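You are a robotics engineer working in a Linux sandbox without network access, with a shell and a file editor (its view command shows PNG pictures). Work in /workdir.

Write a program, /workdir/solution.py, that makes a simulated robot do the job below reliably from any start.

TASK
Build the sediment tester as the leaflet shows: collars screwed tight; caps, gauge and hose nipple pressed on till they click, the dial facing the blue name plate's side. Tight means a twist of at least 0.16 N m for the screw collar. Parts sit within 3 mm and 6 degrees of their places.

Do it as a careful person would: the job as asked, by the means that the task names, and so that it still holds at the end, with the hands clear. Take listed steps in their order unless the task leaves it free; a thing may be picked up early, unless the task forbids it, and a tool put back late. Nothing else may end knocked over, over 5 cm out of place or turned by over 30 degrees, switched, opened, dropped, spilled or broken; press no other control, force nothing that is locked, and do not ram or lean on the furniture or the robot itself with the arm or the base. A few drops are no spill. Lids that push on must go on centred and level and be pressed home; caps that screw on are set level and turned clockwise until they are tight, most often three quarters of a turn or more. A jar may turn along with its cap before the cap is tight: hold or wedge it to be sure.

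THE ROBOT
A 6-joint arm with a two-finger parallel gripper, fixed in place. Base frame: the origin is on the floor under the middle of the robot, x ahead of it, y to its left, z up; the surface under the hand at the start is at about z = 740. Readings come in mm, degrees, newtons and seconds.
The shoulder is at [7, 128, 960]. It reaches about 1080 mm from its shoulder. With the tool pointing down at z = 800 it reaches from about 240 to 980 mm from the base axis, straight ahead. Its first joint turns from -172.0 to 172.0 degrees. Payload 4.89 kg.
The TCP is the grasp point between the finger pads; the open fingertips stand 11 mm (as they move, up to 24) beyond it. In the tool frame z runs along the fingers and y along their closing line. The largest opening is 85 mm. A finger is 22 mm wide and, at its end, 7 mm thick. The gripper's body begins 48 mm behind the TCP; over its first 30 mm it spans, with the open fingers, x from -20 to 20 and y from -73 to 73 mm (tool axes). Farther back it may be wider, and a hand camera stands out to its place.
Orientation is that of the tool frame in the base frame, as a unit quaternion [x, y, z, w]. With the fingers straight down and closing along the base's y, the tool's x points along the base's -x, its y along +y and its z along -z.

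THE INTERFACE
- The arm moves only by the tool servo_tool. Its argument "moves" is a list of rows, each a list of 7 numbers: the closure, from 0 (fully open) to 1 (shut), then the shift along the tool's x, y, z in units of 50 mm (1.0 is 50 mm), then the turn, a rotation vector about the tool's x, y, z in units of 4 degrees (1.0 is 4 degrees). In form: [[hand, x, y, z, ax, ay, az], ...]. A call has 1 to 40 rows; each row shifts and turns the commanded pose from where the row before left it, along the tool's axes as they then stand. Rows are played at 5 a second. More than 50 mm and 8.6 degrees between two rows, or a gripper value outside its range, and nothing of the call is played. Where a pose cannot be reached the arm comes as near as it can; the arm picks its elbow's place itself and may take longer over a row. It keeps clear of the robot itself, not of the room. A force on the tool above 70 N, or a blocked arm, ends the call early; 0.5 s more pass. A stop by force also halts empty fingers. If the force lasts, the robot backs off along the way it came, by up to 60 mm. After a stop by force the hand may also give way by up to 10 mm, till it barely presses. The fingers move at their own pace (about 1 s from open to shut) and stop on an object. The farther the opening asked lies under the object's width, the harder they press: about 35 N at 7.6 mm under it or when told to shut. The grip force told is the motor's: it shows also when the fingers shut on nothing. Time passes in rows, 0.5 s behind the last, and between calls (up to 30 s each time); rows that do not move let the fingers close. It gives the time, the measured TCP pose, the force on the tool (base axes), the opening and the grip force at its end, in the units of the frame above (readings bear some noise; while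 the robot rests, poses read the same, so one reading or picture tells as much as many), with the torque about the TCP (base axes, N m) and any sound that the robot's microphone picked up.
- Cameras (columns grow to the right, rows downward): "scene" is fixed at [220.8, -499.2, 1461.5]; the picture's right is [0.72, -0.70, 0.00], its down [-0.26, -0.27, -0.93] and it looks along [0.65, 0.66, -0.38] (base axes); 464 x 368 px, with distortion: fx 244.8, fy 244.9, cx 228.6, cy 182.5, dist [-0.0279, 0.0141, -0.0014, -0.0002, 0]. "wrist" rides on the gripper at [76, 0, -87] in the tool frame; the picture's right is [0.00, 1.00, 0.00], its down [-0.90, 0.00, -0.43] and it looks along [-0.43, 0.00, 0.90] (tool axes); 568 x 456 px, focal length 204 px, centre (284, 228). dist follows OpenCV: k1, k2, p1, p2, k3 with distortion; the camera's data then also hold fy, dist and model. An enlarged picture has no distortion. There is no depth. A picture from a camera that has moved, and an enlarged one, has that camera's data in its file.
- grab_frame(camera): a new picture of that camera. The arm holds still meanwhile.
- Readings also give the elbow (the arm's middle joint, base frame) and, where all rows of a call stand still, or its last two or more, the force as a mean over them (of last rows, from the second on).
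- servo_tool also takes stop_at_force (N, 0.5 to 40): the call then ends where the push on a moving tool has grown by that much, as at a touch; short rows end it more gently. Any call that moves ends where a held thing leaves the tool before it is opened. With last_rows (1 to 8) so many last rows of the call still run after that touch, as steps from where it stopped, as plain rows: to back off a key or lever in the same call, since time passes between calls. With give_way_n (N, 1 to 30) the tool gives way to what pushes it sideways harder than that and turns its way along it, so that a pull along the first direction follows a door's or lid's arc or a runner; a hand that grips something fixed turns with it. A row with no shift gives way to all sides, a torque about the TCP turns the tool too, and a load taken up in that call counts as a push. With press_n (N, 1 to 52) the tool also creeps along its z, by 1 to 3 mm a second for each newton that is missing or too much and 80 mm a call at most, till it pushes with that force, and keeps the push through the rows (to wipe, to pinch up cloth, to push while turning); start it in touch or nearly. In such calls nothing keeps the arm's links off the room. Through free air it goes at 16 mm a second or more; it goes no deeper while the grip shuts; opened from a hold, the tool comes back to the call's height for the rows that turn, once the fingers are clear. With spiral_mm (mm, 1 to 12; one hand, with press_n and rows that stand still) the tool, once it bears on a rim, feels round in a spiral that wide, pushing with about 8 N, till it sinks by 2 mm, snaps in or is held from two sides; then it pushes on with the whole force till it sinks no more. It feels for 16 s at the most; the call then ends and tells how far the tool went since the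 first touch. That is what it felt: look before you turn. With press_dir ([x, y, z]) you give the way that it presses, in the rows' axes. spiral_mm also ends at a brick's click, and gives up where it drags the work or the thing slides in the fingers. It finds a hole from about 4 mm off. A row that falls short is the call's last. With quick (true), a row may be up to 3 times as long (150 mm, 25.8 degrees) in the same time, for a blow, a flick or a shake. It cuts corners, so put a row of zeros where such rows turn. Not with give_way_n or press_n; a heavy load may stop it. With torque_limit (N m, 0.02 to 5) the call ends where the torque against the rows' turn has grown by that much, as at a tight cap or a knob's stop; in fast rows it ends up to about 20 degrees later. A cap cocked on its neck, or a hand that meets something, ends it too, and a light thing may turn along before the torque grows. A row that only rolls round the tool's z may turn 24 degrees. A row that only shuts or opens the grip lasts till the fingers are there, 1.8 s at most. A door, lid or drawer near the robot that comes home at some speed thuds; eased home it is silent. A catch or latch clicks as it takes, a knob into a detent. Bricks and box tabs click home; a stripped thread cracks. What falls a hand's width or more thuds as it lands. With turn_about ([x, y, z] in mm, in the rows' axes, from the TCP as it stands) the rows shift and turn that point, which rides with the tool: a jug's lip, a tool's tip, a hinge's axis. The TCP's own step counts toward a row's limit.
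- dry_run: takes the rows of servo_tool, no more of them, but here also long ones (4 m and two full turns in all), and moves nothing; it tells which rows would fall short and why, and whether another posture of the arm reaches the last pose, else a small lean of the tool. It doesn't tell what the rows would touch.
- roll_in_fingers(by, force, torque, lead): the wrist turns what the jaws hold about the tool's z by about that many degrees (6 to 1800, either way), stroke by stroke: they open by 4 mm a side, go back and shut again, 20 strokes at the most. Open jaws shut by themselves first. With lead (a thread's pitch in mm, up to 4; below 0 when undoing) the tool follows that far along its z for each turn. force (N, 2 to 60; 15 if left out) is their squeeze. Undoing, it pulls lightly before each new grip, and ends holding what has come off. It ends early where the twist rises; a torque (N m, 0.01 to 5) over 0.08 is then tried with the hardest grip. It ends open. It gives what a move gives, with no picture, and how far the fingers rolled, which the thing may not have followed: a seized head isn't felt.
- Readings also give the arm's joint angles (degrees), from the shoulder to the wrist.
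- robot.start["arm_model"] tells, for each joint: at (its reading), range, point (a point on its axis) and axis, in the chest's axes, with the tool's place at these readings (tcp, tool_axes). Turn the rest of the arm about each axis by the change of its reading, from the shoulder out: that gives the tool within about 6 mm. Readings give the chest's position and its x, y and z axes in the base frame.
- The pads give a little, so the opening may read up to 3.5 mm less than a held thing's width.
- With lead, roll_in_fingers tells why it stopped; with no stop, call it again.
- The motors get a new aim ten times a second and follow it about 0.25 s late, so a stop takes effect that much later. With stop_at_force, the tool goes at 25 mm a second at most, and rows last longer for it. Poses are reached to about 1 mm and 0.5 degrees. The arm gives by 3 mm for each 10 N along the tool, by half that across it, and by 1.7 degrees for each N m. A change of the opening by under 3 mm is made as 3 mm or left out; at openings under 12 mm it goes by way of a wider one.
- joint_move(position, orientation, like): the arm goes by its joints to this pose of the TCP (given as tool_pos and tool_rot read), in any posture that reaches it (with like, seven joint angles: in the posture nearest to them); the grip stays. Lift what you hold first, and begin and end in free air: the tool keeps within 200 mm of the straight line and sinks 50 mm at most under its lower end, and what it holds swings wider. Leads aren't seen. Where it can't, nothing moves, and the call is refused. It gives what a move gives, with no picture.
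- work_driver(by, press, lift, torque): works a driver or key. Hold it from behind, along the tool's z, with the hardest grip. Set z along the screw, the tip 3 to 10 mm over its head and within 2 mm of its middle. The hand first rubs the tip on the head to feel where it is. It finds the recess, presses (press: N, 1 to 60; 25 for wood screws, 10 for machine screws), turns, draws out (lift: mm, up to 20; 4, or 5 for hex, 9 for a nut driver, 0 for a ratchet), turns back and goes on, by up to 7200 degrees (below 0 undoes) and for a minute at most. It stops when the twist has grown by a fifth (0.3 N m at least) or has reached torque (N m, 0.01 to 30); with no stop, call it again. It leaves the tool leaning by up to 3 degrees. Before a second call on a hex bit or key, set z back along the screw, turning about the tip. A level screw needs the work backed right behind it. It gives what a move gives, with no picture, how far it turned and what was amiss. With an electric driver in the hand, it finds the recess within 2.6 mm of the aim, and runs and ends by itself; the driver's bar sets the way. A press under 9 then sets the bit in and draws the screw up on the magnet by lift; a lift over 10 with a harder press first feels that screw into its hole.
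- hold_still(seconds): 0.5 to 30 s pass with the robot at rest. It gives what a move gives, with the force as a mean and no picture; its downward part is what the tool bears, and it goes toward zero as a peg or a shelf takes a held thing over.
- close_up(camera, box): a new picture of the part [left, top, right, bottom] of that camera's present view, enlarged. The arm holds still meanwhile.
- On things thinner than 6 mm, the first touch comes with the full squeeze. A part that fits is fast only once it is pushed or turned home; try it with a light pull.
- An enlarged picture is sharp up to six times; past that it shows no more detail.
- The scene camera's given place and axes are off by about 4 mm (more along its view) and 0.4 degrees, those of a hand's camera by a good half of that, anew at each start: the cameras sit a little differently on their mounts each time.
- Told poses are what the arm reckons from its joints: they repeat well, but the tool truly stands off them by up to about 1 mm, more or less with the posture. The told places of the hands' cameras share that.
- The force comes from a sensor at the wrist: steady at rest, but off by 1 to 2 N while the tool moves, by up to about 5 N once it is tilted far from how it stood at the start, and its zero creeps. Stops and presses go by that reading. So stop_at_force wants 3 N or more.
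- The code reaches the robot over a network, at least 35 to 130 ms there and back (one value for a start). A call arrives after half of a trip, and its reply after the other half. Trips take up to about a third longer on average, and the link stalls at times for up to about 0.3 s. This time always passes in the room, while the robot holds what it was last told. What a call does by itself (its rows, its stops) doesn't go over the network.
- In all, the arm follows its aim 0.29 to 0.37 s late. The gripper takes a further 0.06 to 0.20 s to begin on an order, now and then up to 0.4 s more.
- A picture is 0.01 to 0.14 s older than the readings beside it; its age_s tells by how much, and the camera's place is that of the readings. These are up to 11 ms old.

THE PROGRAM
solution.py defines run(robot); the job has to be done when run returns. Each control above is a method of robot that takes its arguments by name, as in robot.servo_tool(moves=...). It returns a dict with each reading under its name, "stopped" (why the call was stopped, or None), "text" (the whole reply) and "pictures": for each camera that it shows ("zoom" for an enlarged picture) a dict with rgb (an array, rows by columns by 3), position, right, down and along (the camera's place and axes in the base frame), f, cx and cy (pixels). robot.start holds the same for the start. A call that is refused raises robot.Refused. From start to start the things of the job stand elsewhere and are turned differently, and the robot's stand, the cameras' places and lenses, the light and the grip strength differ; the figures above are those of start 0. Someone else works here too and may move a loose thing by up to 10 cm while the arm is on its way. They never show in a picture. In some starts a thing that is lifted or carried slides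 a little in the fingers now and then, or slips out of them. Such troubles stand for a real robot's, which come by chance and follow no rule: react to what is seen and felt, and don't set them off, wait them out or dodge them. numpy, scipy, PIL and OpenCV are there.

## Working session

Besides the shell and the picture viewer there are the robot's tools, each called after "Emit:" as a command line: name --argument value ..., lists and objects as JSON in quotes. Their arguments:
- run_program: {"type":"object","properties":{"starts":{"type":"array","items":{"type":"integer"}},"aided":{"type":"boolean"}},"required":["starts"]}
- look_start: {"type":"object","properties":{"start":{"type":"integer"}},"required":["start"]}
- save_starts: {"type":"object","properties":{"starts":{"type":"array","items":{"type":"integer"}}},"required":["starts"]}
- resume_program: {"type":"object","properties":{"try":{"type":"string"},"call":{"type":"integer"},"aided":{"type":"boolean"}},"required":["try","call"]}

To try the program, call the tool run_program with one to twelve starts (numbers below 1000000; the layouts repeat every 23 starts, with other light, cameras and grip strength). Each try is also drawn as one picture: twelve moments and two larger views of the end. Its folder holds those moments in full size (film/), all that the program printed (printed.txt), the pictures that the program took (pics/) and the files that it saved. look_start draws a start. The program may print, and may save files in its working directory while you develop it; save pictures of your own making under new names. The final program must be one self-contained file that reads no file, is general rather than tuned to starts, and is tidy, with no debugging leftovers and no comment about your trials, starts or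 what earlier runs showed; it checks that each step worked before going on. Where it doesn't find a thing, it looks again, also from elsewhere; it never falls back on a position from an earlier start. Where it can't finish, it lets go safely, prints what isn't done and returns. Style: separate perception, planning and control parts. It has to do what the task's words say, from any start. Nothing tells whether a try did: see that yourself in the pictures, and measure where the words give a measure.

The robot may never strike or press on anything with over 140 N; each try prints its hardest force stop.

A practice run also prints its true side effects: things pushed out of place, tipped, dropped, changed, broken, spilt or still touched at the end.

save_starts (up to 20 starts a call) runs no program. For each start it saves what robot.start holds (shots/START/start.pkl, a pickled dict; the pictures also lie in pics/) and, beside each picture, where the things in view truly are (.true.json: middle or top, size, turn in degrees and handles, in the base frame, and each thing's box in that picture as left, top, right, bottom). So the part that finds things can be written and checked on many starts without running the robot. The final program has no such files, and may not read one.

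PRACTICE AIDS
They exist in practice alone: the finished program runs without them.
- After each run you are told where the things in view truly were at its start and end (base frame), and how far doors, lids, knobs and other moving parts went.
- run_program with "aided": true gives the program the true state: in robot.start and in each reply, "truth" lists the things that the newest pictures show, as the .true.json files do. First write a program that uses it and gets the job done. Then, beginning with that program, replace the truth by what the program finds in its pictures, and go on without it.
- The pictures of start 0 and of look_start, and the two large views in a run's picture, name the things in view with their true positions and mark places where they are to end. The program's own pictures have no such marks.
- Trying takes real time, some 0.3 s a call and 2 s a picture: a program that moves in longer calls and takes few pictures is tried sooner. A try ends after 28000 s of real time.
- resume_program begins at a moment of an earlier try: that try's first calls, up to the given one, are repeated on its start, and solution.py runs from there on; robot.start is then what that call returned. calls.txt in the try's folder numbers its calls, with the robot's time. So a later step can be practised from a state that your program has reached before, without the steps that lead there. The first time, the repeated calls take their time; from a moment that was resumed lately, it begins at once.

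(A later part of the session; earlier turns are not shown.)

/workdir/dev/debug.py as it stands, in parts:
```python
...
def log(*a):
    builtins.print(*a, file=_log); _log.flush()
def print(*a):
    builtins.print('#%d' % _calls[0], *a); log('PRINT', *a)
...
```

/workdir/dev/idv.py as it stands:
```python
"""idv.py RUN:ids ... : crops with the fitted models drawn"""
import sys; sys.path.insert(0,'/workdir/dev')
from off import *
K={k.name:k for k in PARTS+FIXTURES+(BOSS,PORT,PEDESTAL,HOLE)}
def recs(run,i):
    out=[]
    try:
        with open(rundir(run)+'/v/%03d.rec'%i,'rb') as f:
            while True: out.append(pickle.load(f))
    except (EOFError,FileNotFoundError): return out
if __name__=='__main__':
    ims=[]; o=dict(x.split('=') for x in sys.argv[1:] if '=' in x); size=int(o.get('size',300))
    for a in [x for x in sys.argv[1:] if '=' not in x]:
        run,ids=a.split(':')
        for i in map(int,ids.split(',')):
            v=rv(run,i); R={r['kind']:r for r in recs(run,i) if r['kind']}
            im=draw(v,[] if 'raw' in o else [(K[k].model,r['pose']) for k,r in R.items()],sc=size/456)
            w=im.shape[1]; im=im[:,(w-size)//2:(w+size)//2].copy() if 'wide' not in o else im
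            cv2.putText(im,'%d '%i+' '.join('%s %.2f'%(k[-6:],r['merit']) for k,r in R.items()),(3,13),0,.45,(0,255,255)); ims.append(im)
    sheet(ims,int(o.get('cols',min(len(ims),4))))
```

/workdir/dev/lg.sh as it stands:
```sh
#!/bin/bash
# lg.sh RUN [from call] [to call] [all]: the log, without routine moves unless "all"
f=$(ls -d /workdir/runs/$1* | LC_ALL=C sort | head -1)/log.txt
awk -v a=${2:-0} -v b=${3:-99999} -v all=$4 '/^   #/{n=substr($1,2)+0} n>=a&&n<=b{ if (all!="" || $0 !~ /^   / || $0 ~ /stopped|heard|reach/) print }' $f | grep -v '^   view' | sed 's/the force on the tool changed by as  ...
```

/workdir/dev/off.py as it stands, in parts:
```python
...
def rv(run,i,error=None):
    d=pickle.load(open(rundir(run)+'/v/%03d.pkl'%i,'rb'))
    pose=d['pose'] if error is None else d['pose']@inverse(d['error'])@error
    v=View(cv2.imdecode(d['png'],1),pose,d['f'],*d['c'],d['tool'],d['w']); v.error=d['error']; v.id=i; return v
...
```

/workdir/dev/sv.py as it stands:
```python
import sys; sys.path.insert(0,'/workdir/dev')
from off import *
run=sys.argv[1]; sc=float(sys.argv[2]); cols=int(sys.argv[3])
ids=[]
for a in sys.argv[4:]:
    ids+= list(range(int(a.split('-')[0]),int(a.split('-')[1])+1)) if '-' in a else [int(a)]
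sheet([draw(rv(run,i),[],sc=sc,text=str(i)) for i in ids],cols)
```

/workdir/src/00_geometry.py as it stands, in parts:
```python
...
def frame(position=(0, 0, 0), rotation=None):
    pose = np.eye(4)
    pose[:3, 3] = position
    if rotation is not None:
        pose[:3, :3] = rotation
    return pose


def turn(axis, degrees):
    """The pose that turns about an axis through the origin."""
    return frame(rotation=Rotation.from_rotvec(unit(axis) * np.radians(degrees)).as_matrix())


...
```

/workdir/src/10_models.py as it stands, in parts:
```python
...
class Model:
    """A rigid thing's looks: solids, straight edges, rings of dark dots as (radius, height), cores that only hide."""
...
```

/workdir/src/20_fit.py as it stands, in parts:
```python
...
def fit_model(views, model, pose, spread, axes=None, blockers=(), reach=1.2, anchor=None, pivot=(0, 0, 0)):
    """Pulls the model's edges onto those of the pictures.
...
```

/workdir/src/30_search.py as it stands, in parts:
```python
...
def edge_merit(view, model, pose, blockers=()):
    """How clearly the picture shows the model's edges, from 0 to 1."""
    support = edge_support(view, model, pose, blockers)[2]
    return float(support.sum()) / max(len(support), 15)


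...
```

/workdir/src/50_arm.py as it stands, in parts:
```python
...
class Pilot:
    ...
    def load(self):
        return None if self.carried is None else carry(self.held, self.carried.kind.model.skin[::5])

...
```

```bash
cd /workdir; W=150 dev/lg.sh 049_start128 0 64 | head -70; echo; grep -h "^CAL" runs/04[5-9]_*/log.txt | cut -c1-120 | tail -60
```

```text
FIX v1 pad board pad board [935.8 131.1 750.] tilt 0 dir 33 0.52
FIX v1 funnel board funnel board [941.1 106.6 750.] tilt 0 dir 123 0.69
FIX v1 manifold manifold [1000.6 167.5 784.] tilt 0 dir 34 0.33
FIX v2 pad board pad board [932. 129.8 750.] tilt 0 dir 33 0.51
FIX v2 funnel board funnel board [941.1 107.1 750.] tilt 0 dir 123 0.72
FIX v2 manifold manifold [1018.5 125.5 784.] tilt 0 dir -144 0.28
FIX v3 pad board None 0.00
FIX v3 manifold manifold [707.9 310.8 784.] tilt 0 dir -50 0.47
FIX v4 pad board None 0.00
FIX v4 manifold manifold [708.1 309.4 784.] tilt 0 dir -50 0.47
FIX v5 pad board pad board [426.4 602.6 750.] tilt 0 dir 45 0.53
FIX v6 pad board pad board [427.2 601. 750.] tilt 0 dir 45 0.52
IDENT v8 [541. 602.] 0.80 pad support [527.6 605.6 771.9] tilt 0 dir -0 | 0.53 pad support [531.6 608.1 758.5] tilt 0 dir -0 1s
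IDENT v9 [422. 504.] 0.16 cotton pad [426.4 504.6 771.1] tilt 0 dir -0 | 0.11 pad support [427.8 501.2 772.2] tilt 180 dir -73 1s
IDENT v10 [374. 554.] 0.15 pad support [374.8 554.8 772.2] tilt 180 dir 164 | 0.13 cotton pad [378.3 553.4 771.1] tilt 0 dir -0 1s
IDENT v11 [525. 467.] 0.22 pad support [526.1 472.7 759.] tilt 91 dir -134 1s
IDENT v12 [375. 653.] 1s
IDENT v13 [322. 605.] 0.18 cotton pad [329.2 602.6 771.1] tilt 0 dir 0 | 0.14 pad support [324.7 603.9 772.2] tilt 180 dir 122 1s
IDENT v14 [482. 658.] 0.91 pad support [480. 653.4 771.7] tilt 0 dir -0 | 0.55 pad support [482.6 657.6 758.9] tilt 0 dir -0 1s
IDENT v15 [575. 480.] 0.19 pad support [561.6 487.4 751.9] tilt 44 dir 45 | 0.19 pad support [561.2 486. 751.9] tilt 43 dir 58 1s
IDENT v17 [420. 503.] 0.16 cotton pad [426.7 503.9 771.1] tilt 0 dir 0 | 0.13 pad support [427. 500.1 772.2] tilt 180 dir -78 1s
IDENT v18 [542. 599.] 0.79 pad support [527.4 605.7 771.9] tilt 0 dir -0 | 0.52 pad support [531.8 607.3 758.5] tilt 0 dir -0 1s
IDENT v19 [373. 552.] 0.17 cotton pad [378.6 553.2 771.1] tilt 0 dir -0 | 0.14 pad support [375.4 552.7 772.2] tilt 180 dir -165 1s
IDENT v20 [373. 654.] 1s
IDENT v21 [525. 465.] 0.19 pad support [525.5 472.1 759.] tilt 90 dir -132 | 0.15 pad support [524.5 478.7 751.9] tilt 44 dir 15 1s
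IDENT v22 [323. 604.] 0.16 cotton pad [329.5 602. 771.1] tilt 0 dir 0 | 0.15 pad support [324.9 603.4 772.2] tilt 180 dir -169 1s
IDENT v23 [483. 656.] 0.92 pad support [479.9 653.6 771.8] tilt 0 dir -0 | 0.55 pad support [482.9 656.9 758.9] tilt 0 dir -0 1s
IDENT v24 [421. 604.] 1s
IDENT v26 [529. 468.] 0.15 pad support [523.6 477.8 751.9] tilt 45 dir 14 1s
IDENT v27 [577. 485.] 1s
IDENT v28 [376. 655.] 1s
IDENT v29 [424. 505.] 0.16 cotton pad [427.3 505.1 771.1] tilt 0 dir -0 | 0.13 pad support [423.5 478.4 779.] tilt 93 dir -135 1s
IDENT v30 [322. 607.] 0.18 cotton pad [329.6 603.6 771.] tilt 0 dir 0 | 0.15 cotton pad [328.4 606.3 761.] tilt 0 dir -0 1s
IDENT v31 [538. 607.] 0.59 pad support [527.4 605.1 772.1] tilt 0 dir 0 | 0.48 pad support [532.3 609.1 758.2] tilt 0 dir -0 1s
IDENT v32 [482. 660.] 0.90 pad support [480. 652.9 771.8] tilt 0 dir -0 | 0.59 pad support [483.7 659. 758.8] tilt 0 dir -0 1s
IDENT v33 [375. 556.] 0.15 cotton pad [378.5 554.3 771.1] tilt 0 dir 0 | 0.13 pad support [376.8 558. 772.2] tilt 180 dir 98 1s
IDENT v35 [420. 504.] 0.19 cotton pad [425.1 504.8 771.] tilt 0 dir -0 | 0.16 pad support [420.6 504.8 772.2] tilt 180 dir -169 1s
IDENT v36 [371. 555.] 0.22 cotton pad [376.2 554.1 771.] tilt 0 dir 0 | 0.14 pad support [373. 552.3 772.2] tilt 180 dir -105 1s
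IDENT v37 [540. 607.] 0.93 pad support [528. 606. 771.6] tilt 0 dir -0 | 0.50 pad support [529.3 608.5 758.9] tilt 0 dir -0 1s
IDENT v38 [382. 653.] 1s
IDENT v39 [528. 460.] 0.15 pad support [529.1 473.9 759.] tilt 89 dir -140 | 0.15 pad support [554.3 485.4 751.9] tilt 45 dir 46 1s
IDENT v40 [391. 786.] 0.54 pad support [389.8 793.2 752.6] tilt 0 dir 0 | 0.37 pad support [387.4 796.5 751.9] tilt 44 dir -59 1s
IDENT v41 [474. 659.] 0.85 pad support [480.6 653.9 771.7] tilt 0 dir 0 | 0.57 pad support [480.3 657.9 758.7] tilt 0 dir -0 1s
IDENT v42 [325. 604.] 0.19 cotton pad [327.1 603.6 771.] tilt 0 dir 0 | 0.16 pad support [324.3 601.8 772.2] tilt 180 dir -67 1s
IDENT v44 [372. 551.] 0.16 cotton pad [378.4 551.2 771.] tilt 0 dir -0 | 0.12 pad support [382.2 548.1 772.2] tilt 180 dir -79 1s
IDENT v45 [320. 600.] 0.15 cotton pad [330. 600.8 771.1] tilt 0 dir 0 | 0.12 pad support [328.4 597.4 772.2] tilt 180 dir -120 1s
IDENT v46 [421. 502.] 0.18 cotton pad [427.4 501.1 771.] tilt 0 dir 0 | 0.14 cotton pad [429.2 498.5 761.] tilt 0 dir -0 1s
IDENT v47 [372. 653.] 0.10 pad support [369.4 674.1 779.] tilt 88 dir 135 1s
IDENT v48 [483. 654.] 0.85 pad support [478.9 654.3 771.8] tilt 0 dir -0 | 0.49 pad support [487.1 655. 771.9] tilt 43 dir -175 1s
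IDENT v49 [421. 604.] 1s
IDENT v50 [377. 784.] 0.48 pad support [393.3 790.1 752.7] tilt 0 dir -0 | 0.45 pad support [395.7 797.8 752.2] tilt 40 dir -108 1s
IDENT v51 [530. 605.] 0.82 pad support [526.5 606.4 771.9] tilt 0 dir 0 | 0.47 pad support [536.2 604.6 771.8] tilt 48 dir 169 1s
PRINT survey: cannot calibrate the camera on a pad

CAL 7 [ 2.3  -0.16  0.34] [-0.24  0.06  0.05] [373.42 458.65 769.72] 0.5605140032795869
CAL 7 [-1.55  0.38  1.54] [-0.02  0.02 -0.12] [359.86 465.92 770.8 ] 0.5575039314947866
CAL 7 [0.81 0.96 1.71] [0.01 0.06 0.06] [410.4  380.85 770.1 ] 0.6537758349032873
CAL 7 [-0.59 -2.15 -0.45] [ 0.05 -0.05  0.13] [404.94 563.3  770.95] 0.6399317807300916
CAL 7 [-1.87 -0.06  3.59] [-0.16 -0.08  0.12] [258.76 533.17 770.01] 0.5796543151655836
CAL 7 [-0.45  0.11 -4.9 ] [-0.2   0.   -0.02] [473.19 465.5  770.1 ] 0.5318847829342802
CAL 6 [-0.1  -0.7   2.02] [ 0.2  -0.    0.15] [349.67 381.42 770.01] 0.2878137099166319
CAL 7 [-2.18 -0.65 -2.32] [-0.12  0.03 -0.34] [339.61 598.75 770.26] 0.7382439980239658
CAL 7 [-1.7  -1.14  0.48] [-0.01  0.09  0.18] [442.   464.56 769.8 ] 0.6996936232721818
CAL 7 [-0.57  0.53  2.58] [ 0.05 -0.13  0.02] [429.63 421.9  770.31] 0.5262385358065119
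CAL 7 [ 1.83 -1.19 -3.69] [-0.23  0.1  -0.02] [416.63 470.03 770.11] 0.8257816081414713
CAL 7 [-2.26 -1.75 -2.8 ] [-0.32 -0.18 -0.05] [505.38 362.1  769.55] 0.6504383343256467
CAL 7 [ 0.21 -2.06  2.28] [0.21 0.02 0.18] [441.49 354.38 770.26] 0.516696494492648
CAL 7 [ 2.32 -0.33  0.54] [-0.26  0.06  0.03] [373.38 458.66 769.42] 0.6170459243970202
CAL 7 [ 0.41  1.52 -1.79] [ 0.05 -0.08  0.27] [330.28 604.9  769.97] 0.5527911418104923
CAL 7 [-2.37  1.71 -5.54] [-0.2   0.03 -0.31] [204.29 584.46 770.74] 0.6206559575480367
CAL 7 [ 0.5   0.92 -3.97] [0.09 0.05 0.06] [481.12 329.48 770.2 ] 0.5481403381530222
CAL 7 [ 0.26 -0.58 -1.77] [-0.03  0.05 -0.02] [384.87 431.7  769.86] 0.44253581083354754
CAL 7 [0.29 0.28 2.09] [-0.17 -0.05 -0.28] [339.15 456.41 769.49] 0.6076900891794541
CAL 7 [ 0.69 -2.71 -2.51] [-0.03  0.1  -0.19] [290.22 472.57 769.67] 0.45423370178246003
CAL 7 [-0.93 -0.86 -2.04] [0.19 0.05 0.01] [337.77 393.84 770.47] 0.6065920328477726
CAL 7 [0.52 0.93 3.42] [-0.08  0.01 -0.3 ] [365.37 431.4  770.38] 0.5974182858824977
CAL 7 [0.3  0.3  5.72] [-0.08 -0.01  0.31] [268.56 598.49 770.3 ] 0.5560878189865154
CAL 7 [2.63 1.31 3.78] [-0.15  0.04  0.04] [438.37 348.05 769.83] 0.600293009406009
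CAL 7 [-1.3   0.56  1.22] [-0.01 -0.07 -0.15] [359.89 465.93 771.08] 0.5158292656267394
CAL 7 [ 0.48  1.51 -1.6 ] [ 0.06 -0.1   0.29] [330.27 604.91 769.87] 0.5053344599768546
CAL 7 [-2.16  1.4  -4.94] [-0.22 -0.02 -0.32] [204.21 584.5  770.2 ] 0.6011407896330477
CAL 7 [ 0.67  0.96 -3.88] [0.1  0.   0.06] [481.14 329.51 770.16] 0.5952926413858507
CAL 7 [-0.63  0.43 -4.15] [-0.03  0.12  0.02] [288.25 477.81 769.38] 0.5285478750033926
CAL 7 [ 0.07 -1.88 -1.12] [-0.28  0.04 -0.06] [480.98 329.16 770.23] 0.5525182218812937
CAL 7 [-0.41 -1.95  2.16] [-0.37 -0.07  0.08] [385.58 431.85 770.96] 0.6639549147049256
CAL 7 [-0.02  0.06  6.23] [-0.46 -0.15 -0.04] [339.15 456.43 769.6 ] 0.7747884298743896
CAL 7 [ 0.29 -1.26 -1.06] [-0.39  0.05  0.02] [383.33 373.66 770.02] 0.6927515785159549
CAL 6 [1.56 0.55 0.95] [-0.18 -0.03  0.15] [337.42 393.23 769.9 ] 0.40715242885733605
CAL 7 [-1.08 -2.08  1.46] [-0.16 -0.04 -0.07] [364.28 431.66 769.56] 0.6004179066113914
CAL 7 [ 0.18  1.62 -2.33] [-0.05 -0.11 -0.2 ] [269.13 597.35 769.27] 0.5803955676006862
CAL 7 [-0.83 -2.54  1.8 ] [-0.26 -0.04  0.13] [439.02 347.73 769.93] 0.650323863356362
CAL 7 [ 0.99 -2.85 -0.24] [-0.3  -0.01 -0.01] [441.02 353.2  769.75] 0.5704616861633167
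CAL 7 [ 0.26 -0.69 -2.33] [-0.14 -0.01 -0.31] [422.13 409.97 770.64] 0.5521468857150302
```

```bash
cd /workdir && W=170 dev/lg.sh 049_start138 20 103 | grep -v "^FIX\|^SEARCH" | head -70
```

```text
CAL 7 [0.99 -2.85 -0.24] [-0.3 -0.01 -0.01] [441.02 353.2 769.75] 0.5704616861633167
IDENT v18 [438. 456.] 0.63 dust cap [440.4 452.6 766.] tilt 0 dir 0 0s
IDENT v19 [488. 409.] 0.57 dust cap [490.3 406.5 766.] tilt 0 dir 0 | 0.40 dust cap [490.4 406.1 765.9] tilt 180 dir -90 1s
IDENT v20 [491. 504.] 0.95 pad support [489.3 505.5 758.3] tilt 0 dir 0 | 0.48 pad support [489.3 505.4 772.3] tilt 180 dir 98 2s
IDENT v21 [391. 404.] 0.78 cotton pad [391.7 399.6 771.1] tilt 0 dir 0 | 0.19 cotton pad [388.2 403.8 761.] tilt 0 dir 0 2s
IDENT v22 [441. 356.] 0.75 cotton pad [441.5 353.5 771.1] tilt 0 dir 0 | 0.19 cotton pad [439.4 355.6 761.] tilt 0 dir -0 2s
IDENT v23 [582. 487.] 0.44 pad support [583.6 492. 751.7] tilt 45 dir 57 | 0.20 pad support [582.6 478.5 771.9] tilt 46 dir 58 4s
IDENT v24 [843. 150.] 2s
IDENT v25 [489. 204.] 4s
IDENT v26 [485. 150.] 0.17 vacuum gauge [506.6 162.4 748.6] tilt 89 dir 128 | 0.13 cotton pad [492.1 166.8 740.8] tilt 0 dir 0 5s
IDENT v27 [515. 533.] 0.47 pad support [489.3 505.4 772.3] tilt 180 dir 98 | 0.37 pad support [491.7 496.4 771.6] tilt 0 dir 0 4s
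IDENT v28 [459. 310.] 0.10 vacuum gauge [448.6 342. 769.1] tilt 90 dir 141 3s
CROSS v23 v29 1 0.52 pad support [583.3 491.2 752.4] tilt 45 dir 56
IDENT v29 [580. 492.] 0.65 pad support [583.6 491.3 751.7] tilt 45 dir 56 | 0.19 pad support [592.6 496.4 751.9] tilt 180 dir 73 3s
CROSS v29 v23 1 0.52 pad support [583.3 491.2 752.4] tilt 45 dir 56
CROSS v27 v30 2 0.52 pad support [489.2 505.1 772.6] tilt 180 dir 69 | 0.22 pad support [491.6 496.5 771.3] tilt 1 dir 0
IDENT v30 [495. 506.] 0.55 pad support [489.2 505. 772.5] tilt 180 dir 11 | 0.23 pad support [483.8 504.3 771.7] tilt 0 dir -0 2s
CROSS v30 v27 1 0.52 pad support [489.2 505.1 772.6] tilt 180 dir 26
IDENT v34 [390. 501.] 0.54 dust cap [390.7 499.1 765.8] tilt 0 dir 0 | 0.45 dust cap [390.8 498.8 765.7] tilt 180 dir 96 1s
IDENT v35 [342. 448.] 0.92 cotton pad [341.9 446.2 770.9] tilt 0 dir 0 | 0.18 cotton pad [340.7 447.4 760.8] tilt 0 dir 0 2s
IDENT v36 [368. 619.] 0.23 vacuum gauge [360.5 645. 748.2] tilt 88 dir -93 | 0.15 hose nipple [357.3 638.9 748.8] tilt 90 dir -28 1s
IDENT v37 [695. 496.] 0.14 vacuum gauge [723.9 526.4 748.5] tilt 89 dir -23 1s
IDENT v38 [303. 431.] 3s
IDENT v39 [482. 829.] 1s
CROSS v34 v40 2 0.59 dust cap [390.7 499.2 765.4] tilt 0 dir -0 | 0.44 dust cap [390.7 499.1 764.6] tilt 180 dir 72
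IDENT v42 [947. -64.] 0.69 screw collar [940.8 -61.3 773.6] tilt 0 dir -0 1s
IDENT v43 [836. 57.] 0.67 screw collar [818.8 57.1 773.7] tilt 0 dir -0 1s
IDENT v44 [868. -5.] 0.64 screw collar [879.8 -2.1 773.6] tilt 0 dir 0 | 0.35 screw collar [879.7 -2.1 773.4] tilt 180 dir -91 1s
IDENT v45 [873. 120.] 0.73 filter funnel [869. 108.8 797.3] tilt 0 dir -0 1s
IDENT v46 [939. 55.] 0.77 filter funnel [930. 49.6 797.3] tilt 0 dir -0 1s
IDENT v47 [1009. -8.] 0.76 filter funnel [991.1 -9.7 797.2] tilt 0 dir -0 1s
IDENT v48 [748. -62.] 0.45 vacuum gauge [744.4 -53.5 748.4] tilt 89 dir 114 1s
IDENT v49 [736. 49.] 0.51 hose nipple [740.8 54. 748.7] tilt 90 dir -151 | 0.25 hose nipple [744.5 50.2 768.6] tilt 91 dir -151 1s
CROSS v48 v50 1 0.44 vacuum gauge [744.2 -53.3 747.7] tilt 91 dir 114
IDENT v50 [739. -55.] 0.45 vacuum gauge [743.8 -53.1 748.2] tilt 89 dir 114 1s
CROSS v50 v48 1 0.42 vacuum gauge [744. -53.1 747.8] tilt 89 dir 114
CROSS v49 v51 1 0.60 hose nipple [740.8 54.1 748.5] tilt 90 dir -151
SEAT 0 pad support try 1 call 76 17:21:42 cpu 68
PLAN 1.7s pad support [583.3 491.2 752.4] tilt 45 dir 56 seat [1. -0. 26.] [-0.3 0. -1.] | lean 30 roll -18 open 52 c 2.3 | lean 15 roll 2 open 52 c 3.8
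STAND v52 station [602.98 292.45 819.65] d [-0.2 -0.75 -0.1] axis [-0.2 -0.] yaw 58.7 m 0.76
SIGHT v53 pad support [583.3 491.4 752.2] tilt 45 dir 56 d [-0.04 0.2 -0.2] rot 0.1 m 0.89
HAND v54 pad support [0.69 0. 27.4] d [-0.39 0.3 0.35] rot [0.4 -0.4 -0.2] m 0.90
STAND v54 station [603.06 292.47 819.48] d [0.08 0.02 -0.16] axis [-0.4 -0.] yaw 58.7 m 0.75
 #90 t170 [597.3 290.6 846.6] F [0. -0.2 1.1] Tw -0.00 w 36.8 31.9 stopped in row 16: FORCE
LOWER True [0.26 -0.14 0.44] F [0. -0.2 1.1]
STAND v55 pad support [603.67 292.44 819.85] d [0.35 0.11 -0.07] axis [-0.2 -0.] yaw 13.8 m 1.13
INSPECT pad support off [0.61 -0.04 0.37] tilt 0.2 m 1.02
SEAT 1 pad support try 1 call 93 17:23:04 cpu 71
PLAN 50.7s NONE
LOSE pad support [489.3 505.5 758.3] tilt 0 dir 0
LOSE pad support [489.2 505.1 772.6] tilt 180 dir 69
PRINT pad support: none lies where it can be taken
SEAT 1 pad support try 2 call 94 17:24:27 cpu 122
IDENT v56 [489. 505.] 0.97 pad support [489.2 504.8 758.] tilt 0 dir 0 | 0.73 pad support [489.2 504.8 772.1] tilt 180 dir 107 1s
IDENT v56 P [489. 505.] 0.66 P pad support [489.3 505.1 773.5] tilt 175 dir -106 | 0.63 P pad support [488.8 505. 773.9] tilt 174 dir -17 1s
CROSS v56 v57 5 0.83 pad support [489.2 504.9 758.4] tilt 0 dir -0 | 0.53 pad support [489.2 504.8 772.3] tilt 180 dir 44
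IDENT v58 [489. 506.] 0.72 pad support [489.7 505. 772.1] tilt 180 dir 51 | 0.23 pad support [489.9 505.7 771.6] tilt 0 dir -0 1s
IDENT v58 P [489. 506.] 0.74 P pad support [489.6 505.3 773.7] tilt 175 dir -82 | 0.66 P pad support [489.7 504.7 773.9] tilt 175 dir 94 1s
CROSS v58 v59 3 0.54 pad support [489.5 505.2 772.2] tilt 180 dir 36 | 0.48 P pad support [489.5 505.2 772.3] tilt 180 dir 31
IDENT v59 [504. 518.] 0.40 pad support [489.4 505.2 772.2] tilt 180 dir 36 1s
IDENT v59 P [504. 518.] 0.41 P pad support [498.7 515.2 765.5] tilt 126 dir -133 | 0.30 P pad support [491.9 504.4 755.7] tilt 11 dir 142 2s
CROSS v59 v58 4 0.54 pad support [489.5 505.2 772.2] tilt 180 dir 36
PLAN 46.2s NONE
LOSE pad support [489.2 504.9 758.4] tilt 0 dir -0
LOSE pad support [489.5 505.2 772.2] tilt 180 dir 36
PRINT pad support: none lies where it can be taken
SEAT 1 pad support try 3 call 103 17:26:13 cpu 178
```

```bash
cd /workdir && python3 dev/idv.py 049_start128:9,10,13,14 049_start132:9,10 049_start138:20,27 size=260 cols=4; W=150 dev/lg.sh 049_start132 0 20 | head -24; python3 dev/sv.py 049_start128 1 2 7 4 && cp /tmp/m.png /tmp/m2.png; python3 dev/idv.py 049_start128:9,10,13,14 049_start132:9,10 049_start138:20,27 size=260 cols=4 raw=1
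```

```text
FIX v1 pad board pad board [900.8 -11.7 750.] tilt 0 dir 44 0.41
FIX v1 funnel board funnel board [917.2 -28. 750.] tilt 0 dir 134 0.68
FIX v1 manifold manifold [993.7 2. 784.] tilt 0 dir -135 0.29
FIX v2 pad board pad board [941.8 -55. 750.] tilt 0 dir 134 0.35
FIX v2 funnel board funnel board [914.8 -26.9 750.] tilt 0 dir 134 0.72
FIX v2 manifold manifold [1029.1 -37.7 784.] tilt 0 dir 44 0.34
FIX v3 pad board None 0.00
FIX v3 manifold manifold [710.6 292.6 784.] tilt 0 dir -62 0.71
FIX v4 pad board None 0.00
FIX v4 manifold manifold [710.9 292.5 784.] tilt 0 dir -62 0.73
FIX v5 pad board pad board [432.3 452.3 750.] tilt 0 dir 45 0.62
FIX v6 pad board pad board [432.8 451.6 750.] tilt 0 dir 45 0.62
IDENT v8 [379. 505.] 1s
IDENT v9 [426. 353.] 0.36 cotton pad [432.9 355.4 771.1] tilt 0 dir 0 | 0.11 cotton pad [433.2 354.8 761.] tilt 0 dir -0 1s
IDENT v10 [488. 506.] 0.92 pad support [487.6 506.9 758.8] tilt 0 dir -0 | 0.73 pad support [484.7 502.9 771.4] tilt 0 dir -0 1s
IDENT v11 [326. 454.] 0.42 cotton pad [336.1 452.6 771.1] tilt 0 dir 0 | 0.15 pad support [331.7 453.8 772.2] tilt 180 dir 81 1s
IDENT v12 [545. 454.] 0.53 pad support [539.5 459.9 771.8] tilt 43 dir -152 | 0.52 pad support [536.3 458.2 758.4] tilt 0 dir -0 1s
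IDENT v13 [437. 615.] 0.76 pad support [447.4 618.1 758.] tilt 0 dir -0 | 0.64 pad support [448. 621.4 752.5] tilt 0 dir -0 2s
IDENT v14 [476. 406.] 1s
IDENT v15 [428. 454.] 1s
```

View /tmp/m.png

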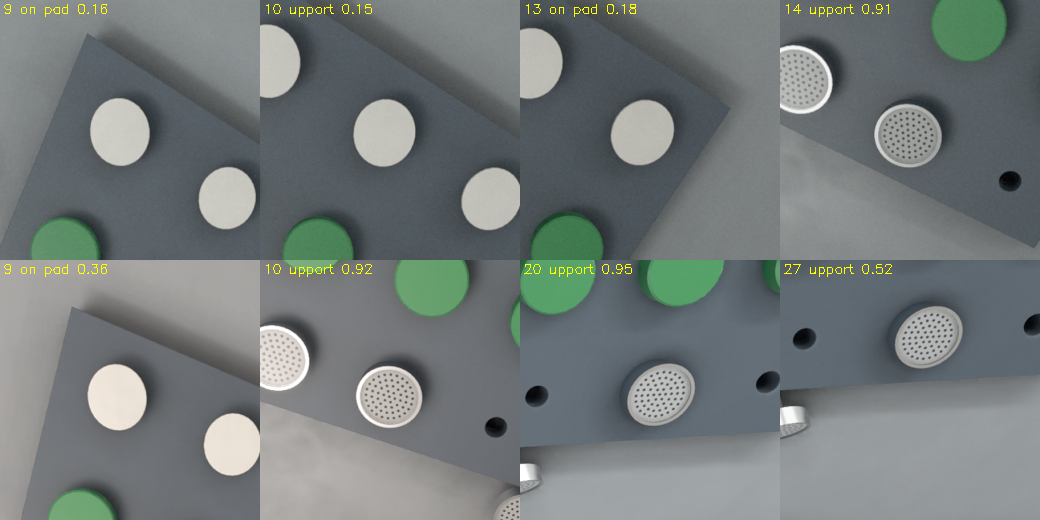

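View /tmp/m2.png

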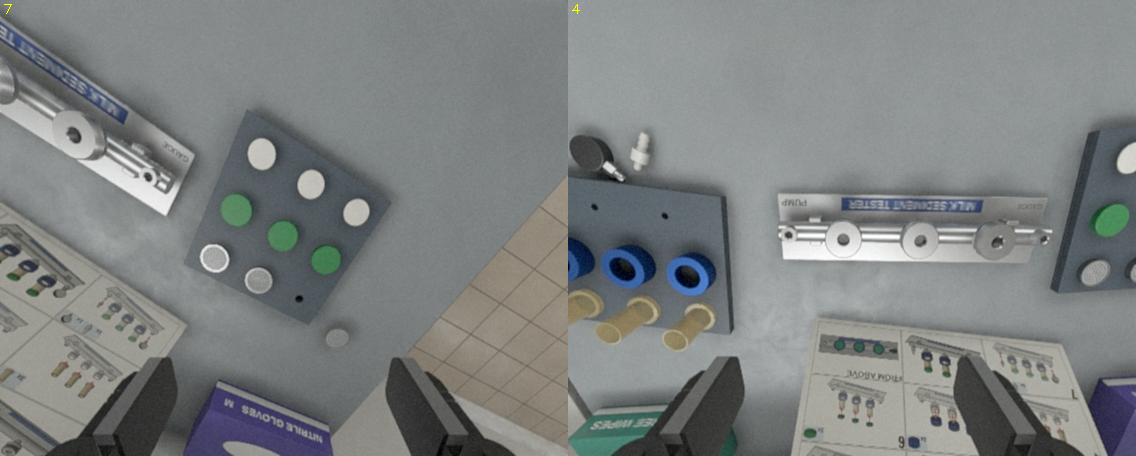

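```bash
cd /workdir && sed -n 1,24p src/30_search.py; sed -n 56,92p src/30_search.py; sed -n 105,142p src/30_search.py; sed -n 214,262p src/30_search.py
```

```text
def camera_error(views, model, pose):
    """The error of the camera's told pose, from views of one upright thing; with the thing's place and the misfit."""
    sights = []
    for view in views:
        fit = fit_model([view], model, slide_to_edges(view, model, pose, 9)[0], np.array([9, 9, 9, 0.01, 0.01, 0.01]))
        if fit.support > 0.6:
            sights.append((view.pose, carry(inverse(view.pose), fit.pose[:3, 3])))

    def error_of(x):
        return frame(x[:3], Rotation.from_rotvec(x[3:6], degrees=True).as_matrix())

    def misfits(x):
        gaps = [x[:3] / 3, x[3:6] / 0.3, x[9:] / 0.003]
        for camera, seen in sights:
            gap = carry(inverse(camera @ error_of(x)), pose[:3, 3] + x[6:9]) - seen * (1 + x[9])
            gaps.append(gap @ with_axis((0, 0, 0), seen)[:3, :3] / (0.12, 0.12, 0.45))
        return np.concatenate(gaps)

    if len(sights) < max(6, len(views) - 1):
        return np.eye(4), pose, np.inf
    found = least_squares(misfits, np.zeros(10), x_scale="jac")
    return error_of(found.x), shifted(pose, found.x[6:9]), float(np.sqrt(np.mean(found.fun ** 2)))
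    tone = cv2.GaussianBlur(np.sqrt(view.rgb.astype(np.float32).mean(2) + 10) * 22, (0, 0), 0.8)
    tone[view.covered] = np.nan
    centre = view.at_height(view.size / 2, z)
    lens = np.array([[view.f, 0, view.centre[0]], [0, view.f, view.centre[1]], [0, 0, 1]]) @ inverse(view.pose)[:3]
    halves = [int(round(size / cell / 2)) for size in (length, width)]
    found = []
    for yaw in range(0, 180, 2):
        plane = frame(centre) @ turn(Z, yaw) @ frame((-cell * side / 2, -cell * side / 2, 0))
        to_picture = lens @ plane[:, [0, 1, 3]] * [cell, cell, 1]
        level = cv2.warpPerspective(tone, to_picture, (side, side), flags=cv2.INTER_LINEAR | cv2.WARP_INVERSE_MAP,
                                    borderValue=np.nan)
        slopes = [np.nan_to_num(np.abs(cv2.Sobel(level, cv2.CV_32F, dx, 1 - dx, scale=1 / 8))) for dx in (1, 0)]
        merit = 1.0
        for axis in (0, 1):
            edge = np.maximum(slopes[axis] - 2 * slopes[1 - axis], 0)
            run = 2 * halves[1 - axis]
            edge = cv2.blur(edge / (edge + 2), (run, 1) if axis else (1, run)) + 0.02
            merit = merit * np.roll(edge, halves[axis], 1 - axis) * np.roll(edge, -halves[axis], 1 - axis)
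        row, col = np.unravel_index(merit.argmax(), merit.shape)
        found.append((merit[row, col], plane @ frame((cell * col, cell * row, 0))))
    poses = []
    for _, pose in sorted(found, key=lambda f: -f[0]):
        if len(poses) < count and all(norm(pose[:3, 3] - other[:3, 3]) > 15 for other in poses):
            poses.append(pose)
    return poses


def silhouette(view, things, margin=0.0):
    """The mask of the picture's part that things cover, with a margin in mm."""
    mask = np.zeros(view.rgb.shape[:2], bool)
    for thing in things:
        for block in thing.blocks:
            mask |= outline(view, block.corners(), margin)
    return mask


def colour_masks(rgb, grey, boost=1.0):
LEVEL_FIT, ROUGH_FIT = np.array([8, 8, 0.5, 0.05, 0.05, 3]), np.array([8, 8, 4, 0.4, 0.4, 3])


def find_fixture(view, kind, scene):
    """A board or the manifold where the view shows it best, with the merit of the match."""
    plate = kind.blocks[0]
    top = 2 * plate.half[2]
    best, best_merit = None, 0.0
    for pose in find_rectangles(view, *(2 * plate.half[:2]), scene.bench + top):
        if any(norm(pose[:2, 3] - other.pose[:2, 3]) < 120 for other in scene.of(*FIXTURES) if other.kind is not kind):
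            continue
        pose = fit_model([view], kind.model, shifted(pose, -top * Z), ROUGH_FIT, reach=6).pose
        if kind is MANIFOLD:
            ways = [pose, pose @ turn(Z, 180)]
            colours = [view.sample(view.project(carry(way, NAME_PLATE))) + 6 for way in ways]
            blue = [np.percentile(c[:, 2] / c[:, 0], 70) for c in colours]
            pose, plausible = ways[int(np.argmax(blue))], max(blue) > 1.12 * min(blue)
        else:
            rim = np.array([a + share * (b - a) for a, b in kind.model.lines[:4] for share in np.linspace(0.1, 0.9, 9)])
            inner, outer = (view.sample(view.project(carry(pose, rim * [k, k, 1]))).mean(1) for k in (0.95, 1.35))
            plausible = np.median(inner / outer) < 0.92
        sides = [edge_merit(view, Model([], [line]), pose) for line in kind.model.lines[:4]]
        merit = np.prod(sides) ** 0.25
        if plausible and merit > best_merit:
            best, best_merit = Thing(kind, with_axis((*pose[:2, 3], scene.bench), Z, pose[:3, 0])), merit
    return best, best_merit


def find_fixtures(view, scene, least):
    """The missing fixtures that the view shows with at least this merit."""
    found = []
    for thing, merit in sorted((find_fixture(view, kind, scene) for kind in scene.missing(FIXTURES)), key=lambda f: -f[1]):
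        if merit > least and all(norm(thing.pose[:2, 3] - other.pose[:2, 3]) > 120 for other in found):
            found.append(thing)
    return found


def changes(view, before, motion, height):
def on_ray(kind, pose, ray):
    """The pose, shifted sideways till the part's middle lies on a ray (eye, direction)."""
    middle = carry(pose, kind.model.middle)
    return shifted(pose, ray_at(ray, middle[2]) - middle)


def resting_poses(kind, scene, ray):
    """Groups of poses in which a part may rest near a ray: one for each rest on each top, and one for each catch."""
    def yaws(pose):
        return [turn(Z, yaw) for yaw in range(0, 360, 360 if kind.is_round and abs(pose[2, 2]) > 0.999 else 15)]

    groups = []
    for height, top in scene.tops(ray, scene.of(*FIXTURES), plates_only=True):
        rests = kind.rests + ([frame(kind.perch * Z)] if top is PAD_BOARD and kind.perch is not None else [])
        groups += [[on_ray(kind, frame(height * Z) @ yaw @ rest, ray) for yaw in yaws(rest)] for rest in rests]
    for pose in scene.catches(kind):
        if norm(ray_at(ray, pose[2, 3]) - pose[:3, 3]) < 45:
            groups.append([pose @ yaw for yaw in yaws(pose)])
    return groups


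def propped_poses(kind, scene, ray):
    """For each level near a ray, the poses of a part that leans there in any direction. A collar hangs over a funnel's top."""
    ups = np.linspace(1, 0, 70) if kind is PAD else np.linspace(1, -1, 140)
    axes = [with_axis((0, 0, 0), np.sqrt(1 - up ** 2) * heading(137.5 * i) + up * Z) for i, up in enumerate(ups)]
    poses, levels = [kind.set_down(axis @ inverse(DIAL) if kind is GAUGE else axis) for axis in axes], []
    for height in sorted(height - 32 * (kind is COLLAR and top is FUNNEL) for height, top in scene.tops(ray, scene.things)):
        if not levels or height > levels[-1] + 25:
            levels.append(height)
    return [[on_ray(kind, shifted(pose, (level + 4) * Z), ray) for pose in poses] for level in levels]


def freedom(thing):
    """How far a fit may move a part that lies so."""
    if thing.propped:
        return np.array([6, 6, 3, 12, 12, 12])
    tilt = 0.3 if abs(thing.pose[2, 2]) > 0.999 else 2.0
    return np.array([8, 8, 0.5, tilt, tilt, 0.01 if thing.kind.is_round and tilt < 1 else 15])


def blockers_of(things):
    return [(thing.kind.model, thing.pose) for thing in things]


def stem_shows(view, pose, blockers):
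    heights = visible_edges(view, STEM, pose, blockers)[0][:, 2]
    return (heights < -7).any() and ((heights > -3) & (heights < -0.1)).any()
```

```bash
cd /workdir && sed -n 420,505p src/30_search.py; cat dev/off.py | head -40
```

```text
class Scene:
    """What is known of the bench: its height and colour, points where it is bare, the things on it and the seats."""

    def __init__(self):
        self.bench, self.grey, self.bare = BENCH_HEIGHT, None, np.zeros((0, 3))
        self.things, self.seats = [], []

    def add(self, thing):
        """Notes a part, with the pedestal under it if it is a pad in its place on the board."""
        self.things.append(thing)
        if thing.kind is PAD and self.is_perched(thing) and all(norm(p.top - thing.middle) > 25 for p in self.of(PEDESTAL)):
            self.things.append(Thing(PEDESTAL, thing.pose))

    def is_perched(self, thing):
        perch = thing.kind.perch
        return perch is not None and thing.tilt < 3 and abs(thing.pose[2, 3] - self.bench - BOARD_TOP - perch) < 2.5

    def move_fixture(self, fixture, pose):
        """Notes that a board or the manifold has been moved, with all that is on it."""
        change, plate = pose @ inverse(fixture.pose), fixture.blocks[0]
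        riders = {thing for thing in self.things + [seat.site for seat in self.seats]
                  if plate.distance(np.array([*thing.middle[:2], plate.pose[2, 3]])) < 0}
        for thing in riders:
            thing.pose = change @ thing.pose

    def note_seated(self):
        """Gives each seat that is ready the loose part that sits in it."""
        for thing in self.loose(*PARTS):
            for seat in self.ready_seats(thing.kind):
                if seat.holds(thing):
                    seat.fill(thing)

    @property
    def open_seats(self):
        return [seat for seat in self.seats if not seat.done]

    def ready_seats(self, *kinds):
        return [seat for seat in self.seats if seat.kind in kinds and seat.is_ready]

    def holders(self, kind):
        """The funnel board's holes, as seats in which a part of this kind can be stood up on its way."""
        pose = self.of(FUNNEL_BOARD)[0].pose
        pose = pose @ turn(Z, 180 * (pose[:2, 1] @ pose[:2, 3] < 0))
        return [Seat(kind, {HOLE: Thing(HOLE, pose @ hole)}) for hole in HOLES if kind in PORTS]

    def catches(self, kind):
        """Poses in which a loose part may have stayed in a seat or a holder, or on top of a fitted one of its kind."""
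        seats = [seat for seat in self.ready_seats(kind) if seat.tries or kind.hue] + self.holders(kind)
        fitted = [thing for thing in self.of(kind) if thing.seat and kind in (COLLAR, CAP)]
        return [seat.pose for seat in seats] + [placed(thing.pose, thing.top) for thing in fitted]

    def fixture_at(self, point):
        return min(self.of(*FIXTURES), key=lambda fixture: fixture.blocks[0].distance(point))

    def of(self, *kinds):
        return [thing for thing in self.things if thing.kind in kinds]

    def loose(self, *kinds):
        return [thing for thing in self.of(*kinds) if thing.seat is None]

    def missing(self, kinds=PARTS):
        return [kind for kind in kinds if len(self.of(kind)) < kind.count]

    def near(self, point, without=()):
        """The things that may hide, or show beside, something at a point."""
        return [thing for thing in self.things
                if thing not in without and min(block.distance(point) for block in thing.blocks) < 70]

    def tops(self, ray, things, plates_only=False):
        """The bench and the level tops of things that a part on a ray may lie on, as (height, kind)."""
        tops, covered = [], False
        for thing in things:
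            for block in thing.blocks[:1 if plates_only else None]:
                if abs(block.pose[2, 2]) > 0.99:
                    middle, height = block.pose[2, 3], block.pose[2, 3] + block.half[-1]
                    tall = Block(block.pose, [*block.half[:-1], 1000], block.is_round)
                    tops += [(height, thing.kind)] * bool(tall.distance(ray_at(ray, height + 10)) < 12)
                    covered |= thing.kind in FIXTURES and middle < self.bench + 12 and tall.distance(ray_at(ray, middle)) < -20
        return tops + [(self.bench, None)] * (not covered or not tops)
import sys,glob,pickle,json
G={}
exec(compile(''.join(open(f).read() for f in sorted(glob.glob('/workdir/src/*.py'))),'solution','exec'),G)
globals().update(G)
np.set_printoptions(precision=2,suppress=True,linewidth=150)
def oldview(n,d='runs/006_start0',dt=(1.5,-.8,3.1)):
    p=pickle.load(open(f'/workdir/{d}/{n}.pkl','rb')); t,R=p['tool']
    return View(p['rgb'],frame(p['position']+R@np.array(dt),np.column_stack([p['right'],p['down'],p['along']])),p['f'],p['cx'],p['cy'],frame(t,R),p['w'])
def draw(v,items,crop=None,sc=1,text=''):
    im=(255*(v.rgb[:,:,::-1]/255.)**.7).astype(np.uint8).copy()
    if sc!=1: im=cv2.resize(im,None,fx=sc,fy=sc,interpolation=cv2.INTER_CUBIC if sc>1 else cv2.INTER_AREA)
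    for m,T in items:
        P,_=visible_edges(v,m,T)
        for u in (v.project(carry(T,P))+.5)*sc-.5:
            cv2.circle(im,tuple(np.round(u*8).astype(int)),6,(0,0,255),-1,cv2.LINE_AA,3)
    if text: cv2.putText(im,text,(3,13),0,.45,(0,255,255))
    return im
def sheet(ims,cols,f='/tmp/m.png'):
    h=max(i.shape[0] for i in ims); w=max(i.shape[1] for i in ims)
    M=np.zeros(((len(ims)+cols-1)//cols*h,cols*w,3),np.uint8)
    for k,i in enumerate(ims): M[k//cols*h:k//cols*h+i.shape[0],k%cols*w:k%cols*w+i.shape[1]]=i
    cv2.imwrite(f,M)
def rundir(run): return sorted(glob.glob('/workdir/runs/%s*'%run))[0]
def rv(run,i,error=None):
    d=pickle.load(open(rundir(run)+'/v/%03d.pkl'%i,'rb'))
    pose=d['pose'] if error is None else d['pose']@inverse(d['error'])@error
    v=View(cv2.imdecode(d['png'],1),pose,d['f'],*d['c'],d['tool'],d['w']); v.error=d['error']; v.id=i; return v
def survey(s):
    out=[]
    for f in sorted(glob.glob(f'/workdir/runs/005_start{s}/pics/*zoom.png')):
        p=json.load(open(f[:-4]+'.json')); told=Camera.told_pose(p)
        mount=frame((76,0,-87),np.column_stack([[0,1,0],[-.9035,0,-.4286],[-.4286,0,.9035]]))
        out.append(View(cv2.imread(f)[:,:,::-1].copy(),told,p['f'],p['cx'],p['cy'],told@inverse(mount),85))
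    return out
```

```bash
cd /workdir && cat > /tmp/d.py <<'E'
import sys,os,re; sys.path.insert(0,'/workdir/dev')
from idv import *
for d in sorted(glob.glob('/workdir/runs/04[569]_*')):
    run=os.path.basename(d); L=open(d+'/log.txt').read()
    cal=[l for l in L.split('\n') if l.startswith('CAL')]
    if not os.path.exists(d+'/v/001.pkl'): continue
    out=[]; n=0
    for l in L.split('\n'):
        if l.startswith('IDENT'): break
        m=re.match(r'FIX v(\d+) (pad board|funnel board|manifold) \D+\[([^\]]*)\] tilt 0 dir (\S+) (\S+)',l)
        if m and float(m[5])>.5 and int(m[1])%2==0:
            k=K[m[2]]; v=rv(run,int(m[1])); p=np.array(m[3].split(),float)
            pose=frame((p[0],p[1],740))@turn(Z,float(m[4]))
            for _ in range(2): pose=fit_model([v],k.model,pose,np.array([15,15,15,.4,.4,3]),reach=8).pose
            out.append('%s %.1f(%.2f>%.2f)'%(m[2][:3],(pose[2,3]-740)/-v.pose[2,2],float(m[5]),np.prod([edge_merit(v,Model([],[line]),pose) for line in k.model.lines[:4]])**.25))
    print(run,re.findall(r'\[([^\]]*)\]',cal[-1])[0] if cal else None,*out)
E
OMP_NUM_THREADS=1 python3 /tmp/d.py
```

```text
045_start1  2.3  -0.16  0.34 fun -1.2(0.67>0.66) man -0.8(0.75>0.75) pad 1.8(0.59>0.59)
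045_start10 -1.55  0.38  1.54 fun 2.8(0.66>0.66) man 2.0(0.76>0.76) pad 5.8(0.63>0.64)
045_start11 0.81 0.96 1.71 fun 1.4(0.72>0.73) pad 5.0(0.56>0.56)
045_start12 -0.59 -2.15 -0.45 fun 1.3(0.66>0.66) man 0.6(0.73>0.73) pad 2.0(0.57>0.56)
045_start2 -1.87 -0.06  3.59 fun 3.4(0.66>0.66) man 3.5(0.77>0.77)
045_start3 -0.45  0.11 -4.9  fun -5.2(0.69>0.69) man -6.0(0.77>0.78) pad -2.3(0.63>0.63)
045_start4 -0.1  -0.7   2.02 fun 2.1(0.60>0.60) man 2.1(0.77>0.77) pad 2.9(0.61>0.61)
045_start5 -2.18 -0.65 -2.32 fun -1.5(0.66>0.66) man -1.6(0.73>0.72) pad -0.0(0.59>0.59)
045_start6 -1.7  -1.14  0.48 fun 2.0(0.73>0.73) pad 2.2(0.67>0.69) man 0.0(0.78>0.77) pad 3.4(0.54>0.56)
045_start7 -0.57  0.53  2.58 fun 3.0(0.64>0.64) man 2.3(0.79>0.79) pad 4.3(0.57>0.58)
045_start8  1.83 -1.19 -3.69 fun -3.3(0.69>0.69) man -4.8(0.66>0.66) pad -1.3(0.63>0.64)
045_start9 -2.26 -1.75 -2.8 
046_start0  0.21 -2.06  2.28 fun 3.1(0.64>0.64) pad 1.0(0.66>0.66) man 4.0(0.76>0.76) pad 5.8(0.60>0.61)
046_start1  2.32 -0.33  0.54 fun -1.2(0.65>0.65) man -0.5(0.76>0.76) pad 1.8(0.56>0.56)
046_start13  0.41  1.52 -1.79 fun -3.2(0.72>0.72) man -3.5(0.68>0.68) pad -1.7(0.67>0.67)
046_start14 -2.37  1.71 -5.54 man -6.7(0.70>0.71) pad -3.6(0.63>0.64)
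046_start15  0.5   0.92 -3.97 fun -3.6(0.68>0.68) man -4.7(0.66>0.67) pad -1.4(0.59>0.60)
046_start16  0.26 -0.58 -1.77 fun -2.1(0.75>0.75) man -2.4(0.74>0.75) pad 0.5(0.67>0.67)
046_start17 0.29 0.28 2.09 fun 0.6(0.66>0.66) man -0.4(0.76>0.76) pad 3.4(0.65>0.64)
046_start18  0.69 -2.71 -2.51 fun -2.6(0.63>0.63) man -2.1(0.77>0.78) pad -0.9(0.55>0.54)
046_start19 -0.93 -0.86 -2.04 fun -1.0(0.71>0.71) man -1.8(0.71>0.72) pad 2.2(0.63>0.63)
046_start20 0.52 0.93 3.42 fun 3.4(0.68>0.68) man 1.4(0.71>0.71) pad 6.5(0.62>0.63)
046_start21 0.3  0.3  5.72 fun 6.4(0.55>0.56) man 6.2(0.79>0.79) pad 6.0(0.56>0.53)
046_start22 2.63 1.31 3.78 fun 2.8(0.65>0.65) man 1.9(0.75>0.75) pad 4.4(0.55>0.56)
049_start128 None pad -6.6(0.51>0.51) fun 10.9(0.72>0.73) pad 12.9(0.52>0.62)
049_start129 -0.63  0.43 -4.15 fun -5.5(0.60>0.59) man -6.4(0.71>0.72) pad -2.9(0.56>0.56)
049_start130  0.07 -1.88 -1.12 fun -1.2(0.73>0.73) man -0.9(0.70>0.71) pad 3.2(0.60>0.61)
049_start131 -0.41 -1.95  2.16 fun 4.1(0.70>0.70) man 2.8(0.75>0.76) pad 6.3(0.54>0.58)
049_start132 -0.02  0.06  6.23 fun 4.2(0.72>0.72) man 4.5(0.73>0.73) pad 5.2(0.62>0.61)
049_start133  0.29 -1.26 -1.06 fun -1.4(0.65>0.65) man -1.2(0.77>0.77) pad -0.9(0.56>0.57)
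049_start134 1.56 0.55 0.95 fun -0.1(0.60>0.60) man -0.2(0.68>0.67)
049_start135 -1.08 -2.08  1.46 fun 1.8(0.71>0.71) man 0.3(0.72>0.71) pad 1.2(0.56>0.57)
049_start136  0.18  1.62 -2.33 fun -4.2(0.74>0.74) man -5.5(0.76>0.77) pad -1.3(0.69>0.69)
049_start137 -0.83 -2.54  1.8  fun 2.2(0.71>0.71) man 1.8(0.74>0.74) pad 4.6(0.59>0.60)
049_start138  0.99 -2.85 -0.24 fun -0.3(0.57>0.57) pad -2.3(0.63>0.64) man 0.2(0.77>0.77) pad 0.5(0.55>0.55)
049_start139  0.26 -0.69 -2.33 fun -3.4(0.65>0.65) man -1.6(0.74>0.74) pad -0.3(0.54>0.54)
```

```bash
cd /workdir && grep -H "^SIGHT.*pad support.*tilt 1[0-9][0-9]" runs/0[34]*/log.txt | cut -c1-150 | head -8; grep -H "^SIGHT.*pad support.*tilt 9[0-9] " runs/0[34]*/log.txt | cut -c1-150 | head -5; python3 - <<'E'
import json,glob
for f in sorted(glob.glob('/workdir/shots/*/pics/*.true.json')):
    for t in json.load(open(f))['things']:
        if 'board' in t['name']: print(t['name'],t['size'],end='; ')
E
python3 - <<'E'
import json,glob,collections
c=collections.Counter()
for f in sorted(glob.glob('/workdir/shots/*/pics/*scene.true.json')):
    for t in json.load(open(f))['things']:
        if 'support' in t['name']: c[t['tilt']]+=1
print(c)
E
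```

```text
runs/034_start6/log.txt:SIGHT v62 pad support [615.2 515.8 752.5] tilt 180 dir 10 d [ 0.25 -0.11  0.15] rot 0.1 m 0.66
runs/034_start6/log.txt:SIGHT v64 pad support [642.3 158.6 752.5] tilt 180 dir 44 d [0.08 0.01 0.04] rot 0.0 m 0.62
runs/034_start6/log.txt:SIGHT v66 pad support [642.1 158.3 752.6] tilt 180 dir -177 d [-0.01  0.04 -0.05] rot 0.1 m 0.62
runs/034_start6/log.txt:SIGHT v70 pad support [642.  158.9 752. ] tilt 180 dir 25 d [-0.13  0.09  0.26] rot 0.1 m 0.62
runs/034_start6/log.txt:SIGHT v72 pad support [642.4 158.5 752.4] tilt 180 dir 12 d [-0.03 -0.01 -0.06] rot 0.0 m 0.63
runs/034_start6/log.txt:SIGHT v74 pad support [642.4 158.1 752.6] tilt 180 dir -44 d [ 0.13  0.11 -0.05] rot 0.1 m 0.61
runs/034_start6/log.txt:SIGHT v76 pad support [641.8 158.3 752.4] tilt 180 dir 20 d [ 0.27 -0.21  0.07] rot 0.0 m 0.63
runs/034_start6/log.txt:SIGHT v78 pad support [642.7 158.5 752.5] tilt 180 dir 45 d [-0.18 -0.06 -0.07] rot 0.0 m 0.64
runs/041_start5/log.txt:SIGHT v154 pad support [685.8 700.7 759.1] tilt 93 dir 128 d [0. 0. 0.] rot 0.0 m -0.02
runs/045_start3/log.txt:SIGHT v205 pad support [622.9 529.  760. ] tilt 90 dir -41 d [ 0.69 -0.6  -0.42] rot 0.7 m 0.67
runs/046_start14/log.txt:SIGHT v87 pad support [ -0.2 609.4 759.2] tilt 90 dir -150 d [ 0.02 -0.09  0.17] rot 0.2 m 0.71
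Counter({0: 52, 45: 16, 44: 1})
```

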